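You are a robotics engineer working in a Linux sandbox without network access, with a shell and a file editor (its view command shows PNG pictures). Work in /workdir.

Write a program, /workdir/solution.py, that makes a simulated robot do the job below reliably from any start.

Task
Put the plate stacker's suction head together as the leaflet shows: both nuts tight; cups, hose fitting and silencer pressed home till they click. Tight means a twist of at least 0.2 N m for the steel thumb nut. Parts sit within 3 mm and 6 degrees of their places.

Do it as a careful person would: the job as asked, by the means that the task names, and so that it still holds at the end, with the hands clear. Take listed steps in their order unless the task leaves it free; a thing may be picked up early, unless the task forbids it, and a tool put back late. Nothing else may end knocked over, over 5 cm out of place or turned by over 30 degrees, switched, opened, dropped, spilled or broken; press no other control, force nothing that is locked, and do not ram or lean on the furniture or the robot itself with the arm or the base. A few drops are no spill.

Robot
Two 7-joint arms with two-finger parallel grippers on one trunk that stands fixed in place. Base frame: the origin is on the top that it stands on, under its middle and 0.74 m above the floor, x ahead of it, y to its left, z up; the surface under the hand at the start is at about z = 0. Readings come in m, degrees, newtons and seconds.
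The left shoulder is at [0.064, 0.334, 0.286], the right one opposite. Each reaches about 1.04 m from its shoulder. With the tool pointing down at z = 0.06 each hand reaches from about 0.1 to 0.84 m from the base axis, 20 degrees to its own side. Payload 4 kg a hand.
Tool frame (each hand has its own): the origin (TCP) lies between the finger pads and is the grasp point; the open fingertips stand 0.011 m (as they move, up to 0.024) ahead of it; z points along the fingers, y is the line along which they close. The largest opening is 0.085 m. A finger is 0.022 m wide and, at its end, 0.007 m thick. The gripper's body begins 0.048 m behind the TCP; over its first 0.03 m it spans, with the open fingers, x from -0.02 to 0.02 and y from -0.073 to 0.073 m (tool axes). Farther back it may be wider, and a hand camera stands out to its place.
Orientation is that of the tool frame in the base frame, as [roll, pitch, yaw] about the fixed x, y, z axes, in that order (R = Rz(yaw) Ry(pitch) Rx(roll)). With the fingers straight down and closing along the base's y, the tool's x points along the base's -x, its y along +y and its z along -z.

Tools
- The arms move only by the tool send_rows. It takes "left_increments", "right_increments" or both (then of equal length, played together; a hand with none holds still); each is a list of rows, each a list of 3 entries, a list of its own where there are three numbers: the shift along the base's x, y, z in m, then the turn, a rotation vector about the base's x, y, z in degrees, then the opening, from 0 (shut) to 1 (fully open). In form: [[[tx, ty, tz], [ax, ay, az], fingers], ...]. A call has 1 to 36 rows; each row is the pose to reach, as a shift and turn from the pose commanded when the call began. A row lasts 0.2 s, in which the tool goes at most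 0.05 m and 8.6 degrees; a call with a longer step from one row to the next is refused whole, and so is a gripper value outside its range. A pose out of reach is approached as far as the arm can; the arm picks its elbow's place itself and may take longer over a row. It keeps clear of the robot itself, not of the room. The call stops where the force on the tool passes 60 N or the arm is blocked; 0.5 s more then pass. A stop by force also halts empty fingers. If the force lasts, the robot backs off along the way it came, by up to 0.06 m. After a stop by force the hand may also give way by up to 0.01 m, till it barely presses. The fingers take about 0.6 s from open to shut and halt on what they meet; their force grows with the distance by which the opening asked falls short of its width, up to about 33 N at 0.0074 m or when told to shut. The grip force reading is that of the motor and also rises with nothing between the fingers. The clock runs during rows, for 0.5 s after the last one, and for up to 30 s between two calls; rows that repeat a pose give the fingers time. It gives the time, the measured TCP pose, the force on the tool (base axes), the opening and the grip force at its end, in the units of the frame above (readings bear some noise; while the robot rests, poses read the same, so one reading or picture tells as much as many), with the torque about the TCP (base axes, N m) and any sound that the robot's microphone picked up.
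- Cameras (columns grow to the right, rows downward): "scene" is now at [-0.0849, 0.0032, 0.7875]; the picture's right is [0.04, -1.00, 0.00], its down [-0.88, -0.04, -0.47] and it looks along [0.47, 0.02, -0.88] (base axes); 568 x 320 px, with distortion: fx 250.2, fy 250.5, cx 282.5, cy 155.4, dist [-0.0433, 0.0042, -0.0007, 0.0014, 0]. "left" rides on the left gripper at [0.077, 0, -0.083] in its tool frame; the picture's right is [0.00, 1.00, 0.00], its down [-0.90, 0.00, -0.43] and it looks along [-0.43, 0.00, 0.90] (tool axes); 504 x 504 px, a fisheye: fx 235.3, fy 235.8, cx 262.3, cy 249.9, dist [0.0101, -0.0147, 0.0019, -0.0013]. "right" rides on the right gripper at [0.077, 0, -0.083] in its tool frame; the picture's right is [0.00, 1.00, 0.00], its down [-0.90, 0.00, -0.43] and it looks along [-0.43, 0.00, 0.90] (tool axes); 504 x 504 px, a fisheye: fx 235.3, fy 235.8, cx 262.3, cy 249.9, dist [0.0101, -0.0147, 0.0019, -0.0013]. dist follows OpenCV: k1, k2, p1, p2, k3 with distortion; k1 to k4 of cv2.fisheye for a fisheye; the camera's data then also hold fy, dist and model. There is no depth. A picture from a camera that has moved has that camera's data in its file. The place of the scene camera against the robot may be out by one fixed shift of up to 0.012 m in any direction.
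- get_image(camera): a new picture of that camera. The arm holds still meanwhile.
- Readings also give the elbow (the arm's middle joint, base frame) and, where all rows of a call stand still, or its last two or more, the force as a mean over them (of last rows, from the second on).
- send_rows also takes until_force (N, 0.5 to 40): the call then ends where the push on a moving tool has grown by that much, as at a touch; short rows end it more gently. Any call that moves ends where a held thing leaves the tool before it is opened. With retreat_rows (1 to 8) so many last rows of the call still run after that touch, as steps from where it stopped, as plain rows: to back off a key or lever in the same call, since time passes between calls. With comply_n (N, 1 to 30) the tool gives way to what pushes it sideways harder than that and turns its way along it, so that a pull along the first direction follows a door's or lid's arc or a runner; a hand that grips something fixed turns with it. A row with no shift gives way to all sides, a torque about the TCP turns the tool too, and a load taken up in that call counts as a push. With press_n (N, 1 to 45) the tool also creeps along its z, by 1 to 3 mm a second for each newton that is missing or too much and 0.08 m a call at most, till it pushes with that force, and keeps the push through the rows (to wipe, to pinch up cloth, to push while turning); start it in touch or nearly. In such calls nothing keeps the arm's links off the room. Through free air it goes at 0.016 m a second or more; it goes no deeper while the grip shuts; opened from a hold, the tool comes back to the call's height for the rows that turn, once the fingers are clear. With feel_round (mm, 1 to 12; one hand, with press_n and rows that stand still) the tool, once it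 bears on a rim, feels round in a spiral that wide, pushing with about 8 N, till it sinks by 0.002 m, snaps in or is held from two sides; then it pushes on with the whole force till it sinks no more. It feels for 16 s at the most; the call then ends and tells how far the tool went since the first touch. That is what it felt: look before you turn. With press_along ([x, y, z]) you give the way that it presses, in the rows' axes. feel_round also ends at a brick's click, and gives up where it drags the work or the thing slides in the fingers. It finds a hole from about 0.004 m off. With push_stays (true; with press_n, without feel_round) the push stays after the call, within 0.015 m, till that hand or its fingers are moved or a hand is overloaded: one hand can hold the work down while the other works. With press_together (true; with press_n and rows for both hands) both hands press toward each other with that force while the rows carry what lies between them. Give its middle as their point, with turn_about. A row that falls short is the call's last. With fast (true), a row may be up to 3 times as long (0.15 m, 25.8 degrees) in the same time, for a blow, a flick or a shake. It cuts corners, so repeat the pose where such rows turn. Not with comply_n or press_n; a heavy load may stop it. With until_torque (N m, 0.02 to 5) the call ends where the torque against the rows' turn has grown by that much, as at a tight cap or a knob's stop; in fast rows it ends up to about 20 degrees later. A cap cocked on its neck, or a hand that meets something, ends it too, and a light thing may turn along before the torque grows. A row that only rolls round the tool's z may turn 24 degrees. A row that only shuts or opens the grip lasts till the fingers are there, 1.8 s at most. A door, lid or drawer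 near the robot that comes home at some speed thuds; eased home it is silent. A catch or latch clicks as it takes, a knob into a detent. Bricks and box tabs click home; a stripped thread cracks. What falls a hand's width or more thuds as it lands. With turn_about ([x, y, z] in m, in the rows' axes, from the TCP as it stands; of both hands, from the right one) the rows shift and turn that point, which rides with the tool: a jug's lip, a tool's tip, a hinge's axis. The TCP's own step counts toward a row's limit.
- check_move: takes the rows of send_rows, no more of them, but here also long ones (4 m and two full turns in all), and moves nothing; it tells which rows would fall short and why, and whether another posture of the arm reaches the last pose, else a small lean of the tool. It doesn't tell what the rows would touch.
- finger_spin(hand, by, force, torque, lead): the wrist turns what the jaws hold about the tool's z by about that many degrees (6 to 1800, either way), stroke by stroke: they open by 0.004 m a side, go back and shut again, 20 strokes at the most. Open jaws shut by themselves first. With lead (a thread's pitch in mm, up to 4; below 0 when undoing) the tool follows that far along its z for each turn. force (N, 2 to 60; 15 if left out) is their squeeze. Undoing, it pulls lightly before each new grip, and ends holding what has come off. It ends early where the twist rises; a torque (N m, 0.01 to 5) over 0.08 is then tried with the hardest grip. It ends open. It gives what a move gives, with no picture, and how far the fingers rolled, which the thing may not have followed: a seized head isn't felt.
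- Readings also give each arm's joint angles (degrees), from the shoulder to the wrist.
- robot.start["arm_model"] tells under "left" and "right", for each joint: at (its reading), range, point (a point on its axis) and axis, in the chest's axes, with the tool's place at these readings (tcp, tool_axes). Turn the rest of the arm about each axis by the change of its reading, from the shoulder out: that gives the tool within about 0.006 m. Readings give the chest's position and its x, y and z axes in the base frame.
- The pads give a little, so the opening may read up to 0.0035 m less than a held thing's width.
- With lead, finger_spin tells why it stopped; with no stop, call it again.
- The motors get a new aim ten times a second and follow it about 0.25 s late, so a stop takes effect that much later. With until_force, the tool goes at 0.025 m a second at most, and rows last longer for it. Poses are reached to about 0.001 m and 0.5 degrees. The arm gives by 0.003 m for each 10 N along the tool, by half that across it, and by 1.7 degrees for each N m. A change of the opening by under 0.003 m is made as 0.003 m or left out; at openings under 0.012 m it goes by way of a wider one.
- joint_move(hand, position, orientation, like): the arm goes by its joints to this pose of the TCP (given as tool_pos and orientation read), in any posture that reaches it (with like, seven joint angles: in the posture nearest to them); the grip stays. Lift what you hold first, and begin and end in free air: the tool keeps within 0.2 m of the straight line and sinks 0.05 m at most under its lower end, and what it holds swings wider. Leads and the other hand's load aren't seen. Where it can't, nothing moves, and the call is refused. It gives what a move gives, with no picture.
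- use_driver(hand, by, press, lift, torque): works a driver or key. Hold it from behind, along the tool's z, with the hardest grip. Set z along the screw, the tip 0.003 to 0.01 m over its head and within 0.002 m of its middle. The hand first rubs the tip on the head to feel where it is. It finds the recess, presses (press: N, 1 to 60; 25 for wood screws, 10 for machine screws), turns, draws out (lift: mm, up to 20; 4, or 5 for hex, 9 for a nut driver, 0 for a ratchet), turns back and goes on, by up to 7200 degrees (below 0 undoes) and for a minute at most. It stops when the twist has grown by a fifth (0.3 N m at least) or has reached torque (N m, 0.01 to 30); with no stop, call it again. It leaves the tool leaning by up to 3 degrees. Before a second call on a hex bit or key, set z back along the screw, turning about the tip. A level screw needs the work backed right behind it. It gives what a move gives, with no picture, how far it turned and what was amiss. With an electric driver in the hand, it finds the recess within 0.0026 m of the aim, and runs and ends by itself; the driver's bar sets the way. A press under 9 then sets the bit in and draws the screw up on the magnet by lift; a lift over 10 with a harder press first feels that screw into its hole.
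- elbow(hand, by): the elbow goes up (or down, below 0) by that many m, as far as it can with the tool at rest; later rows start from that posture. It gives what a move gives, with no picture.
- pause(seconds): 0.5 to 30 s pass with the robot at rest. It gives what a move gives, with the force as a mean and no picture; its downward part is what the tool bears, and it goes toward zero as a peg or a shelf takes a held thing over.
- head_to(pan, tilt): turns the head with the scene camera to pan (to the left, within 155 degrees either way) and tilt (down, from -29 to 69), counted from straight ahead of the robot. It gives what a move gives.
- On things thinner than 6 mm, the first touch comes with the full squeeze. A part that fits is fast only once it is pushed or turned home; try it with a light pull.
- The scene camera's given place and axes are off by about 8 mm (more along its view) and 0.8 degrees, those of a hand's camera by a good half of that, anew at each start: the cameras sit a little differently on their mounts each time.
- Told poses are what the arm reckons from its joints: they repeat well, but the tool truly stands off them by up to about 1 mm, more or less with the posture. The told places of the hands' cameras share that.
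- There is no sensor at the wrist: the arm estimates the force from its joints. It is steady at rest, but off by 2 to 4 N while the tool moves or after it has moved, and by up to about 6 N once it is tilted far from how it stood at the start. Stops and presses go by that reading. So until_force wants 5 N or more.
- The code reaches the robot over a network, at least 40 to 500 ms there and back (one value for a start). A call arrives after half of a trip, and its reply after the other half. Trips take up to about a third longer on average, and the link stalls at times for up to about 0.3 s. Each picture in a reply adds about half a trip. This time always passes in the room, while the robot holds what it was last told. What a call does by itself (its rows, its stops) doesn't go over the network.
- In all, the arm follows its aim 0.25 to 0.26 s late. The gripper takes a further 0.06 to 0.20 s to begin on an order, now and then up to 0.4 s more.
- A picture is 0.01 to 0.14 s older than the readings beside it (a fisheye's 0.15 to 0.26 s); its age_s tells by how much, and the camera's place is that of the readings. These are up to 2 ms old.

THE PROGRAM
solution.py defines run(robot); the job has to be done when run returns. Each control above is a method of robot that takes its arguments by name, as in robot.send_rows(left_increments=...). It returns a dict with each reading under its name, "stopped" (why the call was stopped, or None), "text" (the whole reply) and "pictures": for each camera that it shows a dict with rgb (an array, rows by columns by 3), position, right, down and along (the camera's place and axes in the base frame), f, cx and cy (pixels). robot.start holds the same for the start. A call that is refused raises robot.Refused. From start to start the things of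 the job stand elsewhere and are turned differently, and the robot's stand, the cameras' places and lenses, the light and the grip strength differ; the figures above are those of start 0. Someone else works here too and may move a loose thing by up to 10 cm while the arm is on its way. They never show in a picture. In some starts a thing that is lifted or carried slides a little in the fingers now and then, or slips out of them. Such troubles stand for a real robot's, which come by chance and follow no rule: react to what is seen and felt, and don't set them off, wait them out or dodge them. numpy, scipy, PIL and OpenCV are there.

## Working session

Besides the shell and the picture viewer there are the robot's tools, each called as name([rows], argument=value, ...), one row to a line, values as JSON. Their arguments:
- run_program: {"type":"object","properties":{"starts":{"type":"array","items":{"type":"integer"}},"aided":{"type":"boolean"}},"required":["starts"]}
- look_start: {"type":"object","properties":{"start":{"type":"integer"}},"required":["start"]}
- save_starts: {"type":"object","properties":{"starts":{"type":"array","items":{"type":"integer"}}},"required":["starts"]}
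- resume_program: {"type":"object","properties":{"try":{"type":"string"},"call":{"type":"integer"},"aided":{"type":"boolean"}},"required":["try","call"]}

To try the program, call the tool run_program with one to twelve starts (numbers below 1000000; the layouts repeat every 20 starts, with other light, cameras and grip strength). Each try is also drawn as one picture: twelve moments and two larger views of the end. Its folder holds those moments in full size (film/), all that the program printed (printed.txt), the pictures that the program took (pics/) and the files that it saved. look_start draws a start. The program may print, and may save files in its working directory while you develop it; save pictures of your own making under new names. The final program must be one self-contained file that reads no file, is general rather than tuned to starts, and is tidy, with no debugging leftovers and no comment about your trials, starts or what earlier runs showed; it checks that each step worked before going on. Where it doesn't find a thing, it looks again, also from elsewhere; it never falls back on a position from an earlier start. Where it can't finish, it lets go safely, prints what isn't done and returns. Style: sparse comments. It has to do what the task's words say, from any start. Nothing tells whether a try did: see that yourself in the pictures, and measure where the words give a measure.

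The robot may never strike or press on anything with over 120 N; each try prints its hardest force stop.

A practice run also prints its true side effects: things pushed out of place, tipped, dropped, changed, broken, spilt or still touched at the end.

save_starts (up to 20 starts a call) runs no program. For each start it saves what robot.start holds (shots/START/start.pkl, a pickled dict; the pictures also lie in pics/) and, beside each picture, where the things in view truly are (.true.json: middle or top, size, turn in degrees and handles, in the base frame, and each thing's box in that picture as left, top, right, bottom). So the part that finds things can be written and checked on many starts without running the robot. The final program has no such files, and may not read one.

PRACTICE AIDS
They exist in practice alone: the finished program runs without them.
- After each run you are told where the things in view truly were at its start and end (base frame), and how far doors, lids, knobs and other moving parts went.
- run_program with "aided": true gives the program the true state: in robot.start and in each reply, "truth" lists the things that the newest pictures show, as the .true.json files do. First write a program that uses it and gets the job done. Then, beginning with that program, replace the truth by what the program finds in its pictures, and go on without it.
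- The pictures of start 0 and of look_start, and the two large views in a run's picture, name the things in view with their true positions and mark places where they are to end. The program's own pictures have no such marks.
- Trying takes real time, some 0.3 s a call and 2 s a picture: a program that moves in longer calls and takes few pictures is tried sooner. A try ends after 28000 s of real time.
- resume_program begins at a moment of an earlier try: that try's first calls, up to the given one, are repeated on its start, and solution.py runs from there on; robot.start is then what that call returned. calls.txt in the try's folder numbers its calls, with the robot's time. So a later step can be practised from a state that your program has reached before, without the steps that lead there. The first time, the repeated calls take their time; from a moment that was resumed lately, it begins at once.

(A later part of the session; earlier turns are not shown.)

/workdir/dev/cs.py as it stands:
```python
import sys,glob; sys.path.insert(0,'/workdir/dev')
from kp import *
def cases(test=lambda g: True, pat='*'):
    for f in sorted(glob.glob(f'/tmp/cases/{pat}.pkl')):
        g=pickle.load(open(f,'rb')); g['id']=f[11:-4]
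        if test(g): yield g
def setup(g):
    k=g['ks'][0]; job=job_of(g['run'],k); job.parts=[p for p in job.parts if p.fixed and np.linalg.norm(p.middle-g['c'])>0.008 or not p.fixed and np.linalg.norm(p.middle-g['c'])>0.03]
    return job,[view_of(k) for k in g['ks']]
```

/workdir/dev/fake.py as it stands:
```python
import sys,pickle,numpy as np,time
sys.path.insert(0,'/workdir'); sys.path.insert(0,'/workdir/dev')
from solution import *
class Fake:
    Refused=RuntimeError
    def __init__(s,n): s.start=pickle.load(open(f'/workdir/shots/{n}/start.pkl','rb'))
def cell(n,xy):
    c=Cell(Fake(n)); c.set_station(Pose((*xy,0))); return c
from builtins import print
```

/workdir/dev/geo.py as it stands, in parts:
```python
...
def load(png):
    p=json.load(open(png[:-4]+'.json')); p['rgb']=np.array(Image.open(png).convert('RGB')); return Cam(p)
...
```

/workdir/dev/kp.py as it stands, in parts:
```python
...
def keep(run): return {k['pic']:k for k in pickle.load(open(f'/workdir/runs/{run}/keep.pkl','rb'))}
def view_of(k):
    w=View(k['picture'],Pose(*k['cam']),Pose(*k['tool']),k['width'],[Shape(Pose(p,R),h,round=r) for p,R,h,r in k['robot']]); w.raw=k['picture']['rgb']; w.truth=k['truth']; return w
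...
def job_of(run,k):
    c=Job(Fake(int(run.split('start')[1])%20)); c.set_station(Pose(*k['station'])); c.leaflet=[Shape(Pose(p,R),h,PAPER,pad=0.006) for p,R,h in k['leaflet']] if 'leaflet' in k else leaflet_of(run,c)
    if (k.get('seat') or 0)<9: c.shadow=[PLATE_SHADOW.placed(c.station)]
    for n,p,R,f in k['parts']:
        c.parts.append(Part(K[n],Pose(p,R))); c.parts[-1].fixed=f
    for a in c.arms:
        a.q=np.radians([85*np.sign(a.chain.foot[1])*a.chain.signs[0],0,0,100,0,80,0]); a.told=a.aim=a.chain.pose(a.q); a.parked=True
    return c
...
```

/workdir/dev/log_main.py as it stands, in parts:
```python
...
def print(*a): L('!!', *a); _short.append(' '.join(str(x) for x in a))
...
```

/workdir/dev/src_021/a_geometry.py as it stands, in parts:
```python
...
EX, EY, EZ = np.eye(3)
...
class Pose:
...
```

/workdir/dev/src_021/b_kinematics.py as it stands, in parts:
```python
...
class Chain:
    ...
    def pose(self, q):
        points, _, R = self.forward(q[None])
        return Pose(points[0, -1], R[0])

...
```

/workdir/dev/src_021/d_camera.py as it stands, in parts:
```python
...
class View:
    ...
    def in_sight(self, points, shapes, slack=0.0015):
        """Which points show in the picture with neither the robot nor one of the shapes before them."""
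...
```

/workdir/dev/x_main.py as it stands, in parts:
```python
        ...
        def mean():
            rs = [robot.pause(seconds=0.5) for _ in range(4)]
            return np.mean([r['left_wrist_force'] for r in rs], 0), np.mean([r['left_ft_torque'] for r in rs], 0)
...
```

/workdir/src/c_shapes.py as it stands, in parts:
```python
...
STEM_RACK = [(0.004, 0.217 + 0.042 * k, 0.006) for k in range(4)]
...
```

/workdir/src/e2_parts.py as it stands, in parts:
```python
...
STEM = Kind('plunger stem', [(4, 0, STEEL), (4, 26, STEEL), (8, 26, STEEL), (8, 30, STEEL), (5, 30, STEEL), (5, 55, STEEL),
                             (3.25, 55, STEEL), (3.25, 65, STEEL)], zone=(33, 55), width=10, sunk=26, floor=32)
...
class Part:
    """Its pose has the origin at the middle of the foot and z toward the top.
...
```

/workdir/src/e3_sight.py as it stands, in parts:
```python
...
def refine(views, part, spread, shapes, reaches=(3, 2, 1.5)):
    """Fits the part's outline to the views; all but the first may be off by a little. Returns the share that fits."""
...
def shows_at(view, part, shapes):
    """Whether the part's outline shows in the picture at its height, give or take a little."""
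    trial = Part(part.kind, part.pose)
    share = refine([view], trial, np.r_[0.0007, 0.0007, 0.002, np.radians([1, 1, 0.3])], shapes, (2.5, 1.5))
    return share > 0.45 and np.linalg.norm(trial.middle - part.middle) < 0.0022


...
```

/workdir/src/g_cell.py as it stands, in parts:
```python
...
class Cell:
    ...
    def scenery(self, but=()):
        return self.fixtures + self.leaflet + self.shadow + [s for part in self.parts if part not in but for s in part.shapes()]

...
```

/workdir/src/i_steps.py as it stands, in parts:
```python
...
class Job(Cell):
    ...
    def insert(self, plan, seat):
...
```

```bash
cd /workdir && cat > dev/t_ex2.py <<'EOF'
import pickle,numpy as np,itertools,collections,sys
D=sum((pickle.load(open(f'/tmp/ex_{i}.p','rb')) for i in (0,1)),[])
print(len(D), collections.Counter((d['name'],int(round(d['tilt']/15)*15)) for d in D))
print('time',np.percentile([d['t'] for d in D],[50,90,100]))
def ok(d,h):
    t=d['tilt']; 
    if d['name']=='keeper plate': return abs(h['tilt']-t)<3 and np.linalg.norm(h['err'])<3
    return abs(h['tilt']-t)<9 and np.linalg.norm(h['err'])<2.5
print('attainable',sum(any(ok(d,h) for h in d['H']) for d in D))
res=[]
for ks,kh,fp,gp in itertools.product((0,0.5,1,2,3),(0,1,2),(1,0.9,0.8,0.7),(1e9,6,3)):
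    def merit(h): return max(h['col'],0)*h['share']**ks*h['sharp']**kh*(fp if h['free'] else 1)*np.exp(min(h['gap']+1.5,0)/gp)
    res.append((sum(ok(d,max(d['H'],key=merit)) for d in D),ks,kh,fp,gp))
res.sort(reverse=True)
for r in res[:25]: print(r)
_,ks,kh,fp,gp=res[0]
for d in D:
    h=max(d['H'],key=merit)
    def merit(h): return max(h['col'],0)*h['share']**ks*h['sharp']**kh*(fp if h['free'] else 1)*np.exp(min(h['gap']+1.5,0)/gp)
    h=max(d['H'],key=merit)
    if not ok(d,h):
        print(d['id'],d['run'],d['name'],'tilt',round(d['tilt']),np.round(d['local']*1e3),'n',d['n'])
        for x in sorted(d['H'],key=merit,reverse=True)[:3]+[x for x in d['H'] if ok(d,x)][:1]:
            print('    ',ok(d,x),'free' if x['free'] else 'rest','tilt %.0f'%x['tilt'],np.round(x['err'],1),'share %.2f sharp %.2f col %.0f gap %.1f area %d'%(x['share'],x['sharp'],x['col'],x['gap'],x['area']))
EOF
python3 dev/t_ex2.py
```

```text
143 Counter({('thumb nut', 0): 27, ('plunger stem', 90): 20, ('thumb nut', 90): 12, ('guide bush', 90): 11, ('dust filter', 90): 10, ('suction cup', 75): 9, ('suction cup', 0): 9, ('guide bush', 0): 8, ('thumb nut', 180): 7, ('hose fitting', 90): 6, ('suction cup', 180): 5, ('dust filter', 0): 3, ('guide bush', 180): 3, ('plunger stem', 0): 3, ('keeper plate', 0): 2, ('keeper plate', 15): 2, ('dust filter', 180): 2, ('plunger stem', 105): 1, ('plunger stem', 45): 1, ('guide bush', 60): 1, ('keeper plate', 180): 1})
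time [ 3.9715178   6.23742843 18.05476427]
attainable 138
(np.int64(133), 3, 2, 0.9, 3)
(np.int64(133), 3, 2, 0.8, 6)
(np.int64(133), 3, 2, 0.8, 3)
(np.int64(133), 3, 2, 0.7, 6)
(np.int64(133), 3, 2, 0.7, 3)
(np.int64(133), 3, 1, 0.9, 3)
(np.int64(133), 3, 1, 0.8, 6)
(np.int64(133), 3, 1, 0.8, 3)
(np.int64(133), 3, 1, 0.7, 6)
(np.int64(133), 3, 0, 0.8, 6)
(np.int64(133), 3, 0, 0.7, 6)
(np.int64(133), 2, 2, 0.9, 6)
(np.int64(133), 2, 2, 0.9, 3)
(np.int64(133), 2, 2, 0.8, 6)
(np.int64(133), 2, 1, 0.9, 6)
(np.int64(133), 2, 1, 0.8, 6)
(np.int64(133), 2, 0, 0.9, 6)
(np.int64(133), 2, 0, 0.9, 3)
(np.int64(133), 2, 0, 0.8, 3)
(np.int64(133), 1, 2, 0.9, 6)
(np.int64(133), 1, 2, 0.8, 6)
(np.int64(133), 1, 1, 1, 6)
(np.int64(133), 1, 0, 1, 6)
(np.int64(133), 1, 0, 0.9, 6)
(np.int64(133), 0.5, 0, 0.9, 1000000000.0)
020_004 020_start11 plunger stem tilt 105 [ 1. 35. 63.] n 3
     False rest tilt 97 [ 2.   7.2 -3.3] share 0.48 sharp 0.63 col 3367 gap -3.6 area 4094
     False rest tilt 96 [0.3 9.2 5.9] share 0.42 sharp 0.59 col 3423 gap -2.8 area 4612
     False rest tilt 97 [0.8 7.6 5.7] share 0.40 sharp 0.62 col 3058 gap -3.9 area 4543
020_014 020_start12 thumb nut tilt 180 [-0. 77. 80.] n 2
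     False rest tilt 0 [0.3 1.  0.1] share 0.98 sharp 0.94 col 5399 gap -3.6 area 2239
     True rest tilt 180 [0.5 0.8 0.8] share 0.80 sharp 0.77 col 5165 gap -2.0 area 2158
     False rest tilt 90 [-2.   2.5  5.6] share 0.39 sharp 0.66 col 3704 gap -1.8 area 1716
     True rest tilt 180 [0.5 0.8 0.8] share 0.80 sharp 0.77 col 5165 gap -2.0 area 2158
020_018 020_start12 thumb nut tilt 180 [-151.   50.    8.] n 2
     False rest tilt 0 [ 2.2  0.  -0.9] share 0.82 sharp 0.88 col 4350 gap -0.4 area 1681
     True rest tilt 180 [ 0.5  0.  -0.4] share 0.82 sharp 0.81 col 4208 gap 0.1 area 1600
     False rest tilt 90 [0.8 0.  4.5] share 0.61 sharp 0.85 col 4235 gap -0.1 area 1493
     True rest tilt 180 [ 0.5  0.  -0.4] share 0.82 sharp 0.81 col 4208 gap 0.1 area 1600
021_086 021_start4 guide bush tilt 60 [ 14. 157.  13.] n 3
     False free tilt 72 [ 0.7 -1.9 -2.2] share 0.68 sharp 0.47 col 4140 gap -4.0 area 2965
     False rest tilt 82 [ 0.7 -2.2 -3.2] share 0.60 sharp 0.45 col 4168 gap -3.8 area 3003
     False rest tilt 82 [ 0.7 -2.1 -3.2] share 0.59 sharp 0.45 col 4103 gap -4.0 area 2993
021_090 021_start4 thumb nut tilt 0 [ 258. -332.    8.] n 3
     False rest tilt 90 [-22.3  16.1   4.5] share 0.12 sharp 0.22 col -931 gap -0.1 area 2403
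     False rest tilt 90 [-22.3  18.7   4.5] share 0.16 sharp 0.24 col -204 gap -0.1 area 2277
     False rest tilt 90 [-23.4  15.6   4.8] share 0.08 sharp 0.20 col -1129 gap 0.2 area 2389
021_092 021_start4 thumb nut tilt 90 [ 101. -271.   12.] n 2
     False free tilt 38 [ 3.7 -1.5  1.1] share 0.47 sharp 0.59 col 3253 gap 2.3 area 1921
     False rest tilt 0 [ 2.3 -2.4 -4.6] share 0.42 sharp 0.62 col 3301 gap -0.1 area 1929
     False free tilt 169 [ 3.7 -0.7  1.7] share 0.45 sharp 0.59 col 3224 gap 4.0 area 1963
     True rest tilt 90 [ 0.3 -1.9  0.7] share 0.37 sharp 0.57 col 3294 gap 0.1 area 1602
020_007 020_start11 keeper plate tilt 17 [145. 272.  11.] n 3
     False free tilt 13 [ 0.3 -0.8 -5.4] share 0.67 sharp 0.65 col 73154 gap -7.0 area 39670
     False rest tilt 0 [ 0.1 -4.2 -7.9] share 0.49 sharp 0.47 col 72132 gap -3.8 area 39448
     False rest tilt 0 [ 0.1 -0.7  3.6] share 0.36 sharp 0.58 col 72630 gap -4.5 area 43473
020_011 020_start12 thumb nut tilt 180 [  67. -130.    8.] n 2
     False rest tilt 0 [ 1.3  0.1 -0.5] share 0.78 sharp 0.89 col 4469 gap -0.0 area 1813
     False free tilt 12 [-0.1  1.2 -1.3] share 0.78 sharp 0.89 col 4400 gap -2.2 area 1771
     False free tilt 14 [-0.2 -0.9 -0.9] share 0.74 sharp 0.89 col 4460 gap -2.1 area 1784
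     True rest tilt 180 [-0.3  0.3 -0.1] share 0.69 sharp 0.72 col 4412 gap 0.3 area 1730
020_017 020_start12 thumb nut tilt 180 [-151.   51.    8.] n 3
     False rest tilt 0 [ 1.6  1.  -1.4] share 0.85 sharp 0.84 col 7702 gap -1.0 area 2980
     True rest tilt 180 [ 0.7  0.  -0.3] share 0.79 sharp 0.76 col 7732 gap 0.1 area 2871
     False rest tilt 90 [0.7 0.1 4.4] share 0.47 sharp 0.74 col 7154 gap -0.2 area 2611
     True rest tilt 180 [ 0.7  0.  -0.3] share 0.79 sharp 0.76 col 7732 gap 0.1 area 2871
021_083 021_start2 keeper plate tilt 175 [89. 80.  8.] n 3
     False rest tilt 1 [-0.6  0.5 -3.2] share 0.61 sharp 0.62 col 100227 gap -2.9 area 46297
     False rest tilt 2 [ 2.5 -1.9  6.6] share 0.47 sharp 0.51 col 98714 gap -0.4 area 50786
     False rest tilt 0 [ 0.1 -0.  -3.3] share 0.50 sharp 0.59 col 100193 gap -3.0 area 46313
```

```bash
cd /workdir && cat dev/kp.py dev/log_main.py dev/drop_main.py dev/t_ph.py; grep -c "look_at" runs/020_start*/log.txt
```

```text
import sys; sys.path.insert(0,'/workdir/dev')
from fake import *
K={k.name:k for k in (FILTER,BUSH,STEM,NUT,CUP,FITTING,SILENCER,PLATE)}
def keep(run): return {k['pic']:k for k in pickle.load(open(f'/workdir/runs/{run}/keep.pkl','rb'))}
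def view_of(k):
    w=View(k['picture'],Pose(*k['cam']),Pose(*k['tool']),k['width'],[Shape(Pose(p,R),h,round=r) for p,R,h,r in k['robot']]); w.raw=k['picture']['rgb']; w.truth=k['truth']; return w
def leaflet_of(run,c):
    import os
    f=f'/tmp/cases/leaflet_{run}.p'
    if not os.path.exists(f):
        ks=keep(run); lf=find_leaflet([appraise(view_of(ks[n]),c.fixtures) for n in [n for n in sorted(ks) if n>=10 and not ks[n]['held']][:30]],c.station); pickle.dump((lf.p,lf.R),open(f,'wb'))
    return leaflet_shapes(Pose(*pickle.load(open(f,'rb'))))
def job_of(run,k):
    c=Job(Fake(int(run.split('start')[1])%20)); c.set_station(Pose(*k['station'])); c.leaflet=[Shape(Pose(p,R),h,PAPER,pad=0.006) for p,R,h in k['leaflet']] if 'leaflet' in k else leaflet_of(run,c)
    if (k.get('seat') or 0)<9: c.shadow=[PLATE_SHADOW.placed(c.station)]
    for n,p,R,f in k['parts']:
        c.parts.append(Part(K[n],Pose(p,R))); c.parts[-1].fixed=f
    for a in c.arms:
        a.q=np.radians([85*np.sign(a.chain.foot[1])*a.chain.signs[0],0,0,100,0,80,0]); a.told=a.aim=a.chain.pose(a.q); a.parked=True
    return c
def overlay(w,parts,scale=1,colour=(0,255,0),im=None,shapes=()):
    im=cv2.resize(np.ascontiguousarray(w.raw),None,fx=scale,fy=scale,interpolation=cv2.INTER_CUBIC) if im is None else im
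    for p in parts:
        pts,_=part_edges(w,p.kind,p.pose,shapes)
        for u in w.project(p.pose(pts)): cv2.circle(im,tuple(int(a) for a in (u+.5)*scale),1,colour,-1)
    return im
def cut(im,w,point,scale,half):
    u=((w.project(point)+.5)*scale).astype(int); im=np.pad(im,((half,half),(half,half),(0,0))); return im[u[1]:u[1]+2*half,u[0]:u[0]+2*half][::-1,::-1]
def save(ims,cols):
    from PIL import Image
    ims=list(ims); ims+=[ims[0]*0]*(-len(ims)%cols)
    Image.fromarray(np.vstack([np.hstack(ims[i:i+cols]) for i in range(0,len(ims),cols)])).save('/tmp/m.png')


NAMES = {'hose fitting': FITTING, 'dust filter': FILTER, 'guide bush': BUSH, 'plunger stem': STEM, 'steel thumb nut': NUT, 'suction cup': CUP, 'keeper plate': PLATE, 'silencer': SILENCER}
import time as _t, pickle as _p, builtins as _b, traceback as _tb
_log = []
def L(*a): _log.append(' '.join(str(x) for x in a))
def print(*a): L('!!', *a); _short.append(' '.join(str(x) for x in a))
_short = []
def mm(v): return np.round(np.asarray(v) * 1e3, 1).tolist()
_S = dict(n=0, truth=None, pics=0, keep=[])
def _wrap(owner, name, after):
    f = owner[name] if isinstance(owner, dict) else getattr(owner, name)
    def g(*a, **k):
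        r = f(*a, **k); after(r, *a, **k); return r
    if isinstance(owner, dict): owner[name] = g
    else: setattr(owner, name, g)
def _call(r, arm, control, aim, **k):
    _S['n'] += 1
    extra = {x: str(r[x])[-150:].split('; the commanded')[0].replace('the force on the tool changed by as much as was asked', 'F') if x != 'stopped' else str(r[x]).split('; the commanded')[0].replace('the force on the tool changed by as much as was asked', 'F')[:200] for x in r if not x.startswith(('stops so', 'stopped ', 'left_', 'right_', 'chest', 'head')) and x not in ('pictures', 'truth', 'text', 't') and 'joints allow' not in x and r[x]}
    opts = {x: v for x, v in k.items() if x not in ('hand', 'position', 'orientation', 'like', 'press_along') and 'increments' not in x}
    if control != 'joint_move' or extra:
        L(f"  c{_S['n']} t{r['t']:.0f} {arm.side[0]} {control[:9]} {opts or ''} p{mm(arm.pose.p - _S['job'].station.p) if _S['job'].station else ''} F{arm.force.round(0).tolist()} w{arm.width * 1e3:.1f}", extra or '')
_wrap(Arm, 'call', _call)
class _Cap(BaseException): pass
CAP = 3000
_acall = Arm.call
def _acall2(arm, control, aim, **k):
    if arm.reply['t'] > CAP: raise _Cap()
    try: return _acall(arm, control, aim, **k)
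    except Refusal as e:
        L('  refused', arm.side, str(e)[:230], np.degrees(arm.q).round().tolist(), np.round(k.get('like', [])).tolist()); raise
Arm.call = _acall2
def _near(kind, p):
    t = [x for x in _S['truth'] or [] if NAMES.get(x['name']) is kind]
    if not t: return ''
    x = min(t, key=lambda x: np.linalg.norm(p - x['centre']))
    return f"truth-belief {mm(x['centre'] - p)} tilt {x['tilt']}"
def _look(v, job, arm):
    L(f"  c{_S['n']} pic {_S['pics']} {arm.side}")
    if arm.held:
        p = Part(arm.held.kind, arm.pose * arm.held.pose); L('   in hand', _near(p.kind, p.middle))
    _S['keep'].append(dict(picture=_S['picture'], truth=_S['truth'], pic=_S['pics'], cam=(v.cam.p, v.cam.R), tool=(v.tool.p, v.tool.R), width=v.width,
        robot=[(s.pose.p, s.pose.R, s.half, s.round) for s in v.robot], held=arm.held and (arm.held.kind.name, arm.held.pose.p, arm.held.pose.R),
        station=job.station and (job.station.p, job.station.R), seat=_S.get('seat'), leaflet=[(s.pose.p, s.pose.R, s.half) for s in job.leaflet], mishaps=len(job.failed), n=_S['n'], parts=[(p.kind.name, p.pose.p, p.pose.R, p.fixed) for p in job.parts]))
_wrap(Cell, 'look', _look)
_wrap(globals(), 'measure', lambda r, views, part, *a: L('   measured', part.kind.name, mm(part.middle - _S['job'].station.p), 'tilt', round(angle(part.pose.axis, EZ)), 'share', round(r, 2), 'askew' * bool(part.askew), _near(part.kind, part.middle)))
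_wrap(Planner, 'best', lambda r, planner, seat: L('   plan', r and f"{r.arm.side} {r.aim} tilt {angle(r.grasp.tool.axis, -EZ):.0f} short {r.grasp.short * 1e3:.1f} low {r.grasp.low * 1e3:.1f} open {r.pick.opening * 1e3:.0f} cost {r.cost:.1f}" + (f' onward {r.onward:.1f} to {mm(r.place.part.p - planner.cell.station.p)} {r.place.part.axis.round(1)}' if r.aim != 'seat' else '')))
_wrap(globals(), 'bar_offset', lambda r, *a: np.abs(r).max() > 0.001 and L('   bar offset', mm(r)))
def _shows(r, view, part, shapes):
    t = Part(part.kind, part.pose); share = refine([view], t, np.r_[0.0007, 0.0007, 0.002, np.radians([1, 1, 0.3])], shapes, (2.5, 1.5))
    L('   shows', r, round(share, 2), mm(t.middle - part.middle), _near(part.kind, part.middle))
_wrap(globals(), 'shows_at', _shows)
_wrap(Job, 'lower', lambda r, *a: L('   left', mm(r)))
_wrap(Job, 'survey', lambda r, job: L('station', mm(job.station.p), [mm(a.bias) for a in job.arms], collections.Counter(p.kind.name for p in job.parts)))
_fit = Job.fit
def _fit2(job, seat):
    _S['seat'] = SEATS.index(seat); L('==', seat.kind.name, mm(seat.pose.p), 'cpu', round(_t.process_time())); return _fit(job, seat)
Job.fit = _fit2
_init = Job.__init__
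def _init2(job, robot):
    _S['job'] = job; _init(job, robot)
Job.__init__ = _init2
_run = run
def run(robot):
    class Proxy:
        def __getattr__(s, k): return getattr(robot, k)
        def get_image(s, camera):
            r = robot.get_image(camera=camera); _S['n'] += 1; _S['pics'] += 1
            _S['truth'], _S['picture'] = r.get('truth'), r['pictures'][camera]; return r
    t = _t.time()
    try: _run(Proxy())
    except _Cap: print('DEV TIME CAP')
    except Exception: print(_tb.format_exc())
    finally:
        open('log.txt', 'w').write('\n'.join(_log) + '\n')
        for k in _S['keep']: k['picture'] = {a: b for a, b in k['picture'].items()}
        _p.dump(_S['keep'], open('keep.pkl', 'wb'))
        _b.print('\n'.join(_short[-_S.get('tail', 8):]), '| t', round(max(a.reply['t'] for a in _S['job'].arms)), 'calls', _S['n'], 'real', round(_t.time() - t), 'cpu', round(_t.process_time()))


CAP = 3700
TRIES = 7
_S['tail'] = 2
SALT = 1
_P = {FILTER: .9, BUSH: .3, STEM: .45, PLATE: .25, NUT: .7, CUP: .35, FITTING: .7, SILENCER: .7}
_P_OFF = 0.3
_grip = Job.grip
def _grip2(job, plan, kind):
    _grip(job, plan, kind)
    rng, arm = _S['rng'], plan.arm
    if _S.pop('drop', False):
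        u = rng.uniform(-0.3, 1.05)
        if u > 0:
            if not job.other(arm).parked: job.park(job.other(arm))
            way = [arm.q] + job.waypoints(arm, plan.place.q)
            s = min(u, 1) * (len(way) - 1); i = min(int(s), len(way) - 2)
            try: job.follow(arm, way[i] + (s - i) * (way[i + 1] - way[i]))
            except Trouble:
                if not arm.held: raise
        L('## DROP', kind.name, round(u, 2), mm(arm.pose.p - job.station.p))
        arm.held = None
        arm.set_width(arm.width + 0.012 + 2 * kind.give); arm.set_width(0)
        raise Trouble('it slipped out of the fingers')
Job.grip = _grip2
_lower = Job.lower
def _lower2(job, arm, tool, depth):
    rng = _S['rng']
    if rng.random() < _P_OFF:
        y = unit(tool.R[:, 1] * (1, 1, 0)); a, b = rng.uniform(-3.5, 3.5), rng.uniform(-1, 1)
        L('## OFF', round(a, 1), round(b, 1)); tool = tool.shifted(MM * (a * np.cross(y, EZ) + b * y))
    return _lower(job, arm, tool, depth)
Job.lower = _lower2
_fit3 = Job.fit
def _fit4(job, seat):
    if 'rng' not in _S: _S['rng'] = np.random.default_rng([SALT, int(abs(job.station.p.sum()) * 1e7)])
    _S['drop'] = _S['rng'].random() < _P[seat.kind]
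    try: _fit3(job, seat)
    except Trouble as t:
        L('## FAILED', seat.kind.name); _S.setdefault('lost', []).append(seat.kind.name)
        if seat.kind in (BUSH, PLATE): raise
        job.recover()
Job.fit = _fit4
_search = Job.search
def _search2(job, kind, near):
    _S['looks'] = 0
    try: _search(job, kind, near)
    except StopIteration: pass
    _S['looks'] = None
Job.search = _search2
_look_at = Job.look_at
def _look_at2(job, *a, **k):
    if _S.get('looks') is not None and job.failed:
        _S['looks'] += 1
        if _S['looks'] > 14:
            if not job.loose(SEATS[_S['seat']].kind): _S['gone'] = _S.get('gone', 0) + 1; job.failed += [Pose()]; globals()['_give_up'] = True
            raise StopIteration
    return _look_at(job, *a, **k)
Job.look_at = _look_at2
class _GiveUp(BaseException): pass
_dropped = Job.dropped_in
def _dropped2(job, seat, near):
    if globals().pop('_give_up', False): raise Trouble('DEV: not found')
    return _dropped(job, seat, near)
Job.dropped_in = _dropped2
_run3 = run
def run(robot):
    _run3(robot); _b.print('lost', _S.get('lost'))
"""Phantoms: replays each free-handed picture of runs with the recorded parts and reports newly added parts that are not true."""
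import sys; sys.path.insert(0,'/workdir/dev')
from cs import *
import solution as S
calls=[0]; _id=S.identify
def idn(*a,**k): calls[0]+=1; return _id(*a,**k)
S.identify=idn
for run in sys.argv[2:]:
    ks=keep(run); t0=time.time(); nv=0; calls[0]=0
    for n in sorted(ks)[::int(sys.argv[1])]:
        k=ks[n]
        if n<10 or k['held'] or not k['truth']: continue
        job=job_of(run,k)
        for p in job.parts: p.sure=p.fixed or p.kind is STEM and p.pose.axis[2]>0.99 and abs(p.pose.p[2]-0.006)<0.002
        before=list(job.parts); w=job.observe(view_of(k)); nv+=1
        T=[(t['name'].replace('steel ',''),np.array(t['centre'])) for t in k['truth']]
        for p in job.parts:
            if p not in before and p.kind in (NUT,STEM,FILTER,PLATE) and not any(np.linalg.norm(c-p.middle)<0.03 and K.get(nm) in (NUT,STEM,FILTER,PLATE) for nm,c in T):
                print(run,n,'phantom',p.kind.name,np.round(job.station.local(p.middle)*1e3),round(angle(p.pose.axis,EZ)),round(np.linalg.norm(p.middle-w.cam.p),2),round(verdict(w,p),1),len(T))
        for p in before:
            if p not in job.parts and p.sure and any(np.linalg.norm(c-p.middle)<0.004 for nm,c in T): print(run,n,'lost sure',p.kind.name,verdict(w,p))
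    print(run,nv,'views',calls[0],'identify',round(time.time()-t0),'s',flush=True)
runs/020_start1/log.txt:0
runs/020_start11/log.txt:0
runs/020_start12/log.txt:0
runs/020_start14/log.txt:0
runs/020_start18/log.txt:0
runs/020_start19/log.txt:0
runs/020_start2/log.txt:0
runs/020_start3/log.txt:0
runs/020_start5/log.txt:0
runs/020_start6/log.txt:0
runs/020_start7/log.txt:0
runs/020_start8/log.txt:0
```

```bash
cd /workdir && cat > dev/t_rack.py <<'EOF'
import sys; sys.path.insert(0,'/workdir/dev')
from cs import *
res=collections.defaultdict(list)
for run in sys.argv[1:]:
    ks=keep(run)
    for n in sorted(ks):
        k=ks[n]
        if n<10 or k['held'] or not k['truth']: continue
        job=job_of(run,k); w=view_of(k)
        T=[np.array(t['centre']) for t in k['truth'] if 'stem' in t['name']]
        for place in STEM_RACK:
            p=Part(STEM,job.station*Pose(place)); top=p.pose(0.05*EZ); far=np.linalg.norm(top-w.cam.p)
            others=[q for q in job.parts if np.linalg.norm(q.middle-p.middle)>0.01]
            shapes=job.scenery([q for q in job.parts if q not in others])
            if far>0.36 or not w.in_sight(top[None],shapes)[0]: continue
            there=any(np.linalg.norm(c-p.middle)<0.004 for c in T); believed=len(others)<len(job.parts)
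            if there!=believed and not there: continue
            t=Part(STEM,p.pose); share=refine([w],t,np.r_[0.0007,0.0007,0.002,np.radians([1,1,0.3])],shapes,(2.5,1.5))
            res[there,far<0.28].append((share,np.linalg.norm(t.middle-p.middle)*1e3,shows_at(w,p,shapes)))
    del ks
for k,v in sorted(res.items()):
    v=np.array(v); print(k,len(v),'shows',v[:,2].mean().round(3),'share pct',np.percentile(v[:,0],[0,2,10,50,90,98,100]).round(2))
EOF
cat dev/par.sh; dev/par.sh dev/t_rack.py "020_start1 020_start5 020_start14 020_start19" "020_start2 020_start7 020_start8 020_start18"
```

```text
#!/bin/bash
# usage: par.sh script.py "a b c" "d e f"
export OMP_NUM_THREADS=1
python $1 $2 > /tmp/a.txt 2>&1 &
python $1 $3 > /tmp/b.txt 2>&1
wait; cat /tmp/a.txt /tmp/b.txt
(False, np.False_) 32 shows 0.0 share pct [0.08 0.08 0.08 0.14 0.25 0.28 0.31]
(False, np.True_) 59 shows 0.0 share pct [0.02 0.03 0.05 0.08 0.16 0.23 0.26]
(True, np.False_) 44 shows 0.977 share pct [0.53 0.57 0.65 0.77 0.85 0.87 0.89]
(True, np.True_) 98 shows 0.939 share pct [0.38 0.4  0.48 0.73 0.82 0.87 0.88]
(False, np.False_) 225 shows 0.0 share pct [0.   0.08 0.1  0.15 0.23 0.31 0.34]
(False, np.True_) 510 shows 0.0 share pct [0.02 0.04 0.06 0.1  0.18 0.24 0.31]
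(True, np.False_) 44 shows 1.0 share pct [0.57 0.6  0.65 0.8  0.87 0.89 0.9 ]
(True, np.True_) 80 shows 0.9 share pct [0.36 0.38 0.46 0.78 0.87 0.88 0.89]
```

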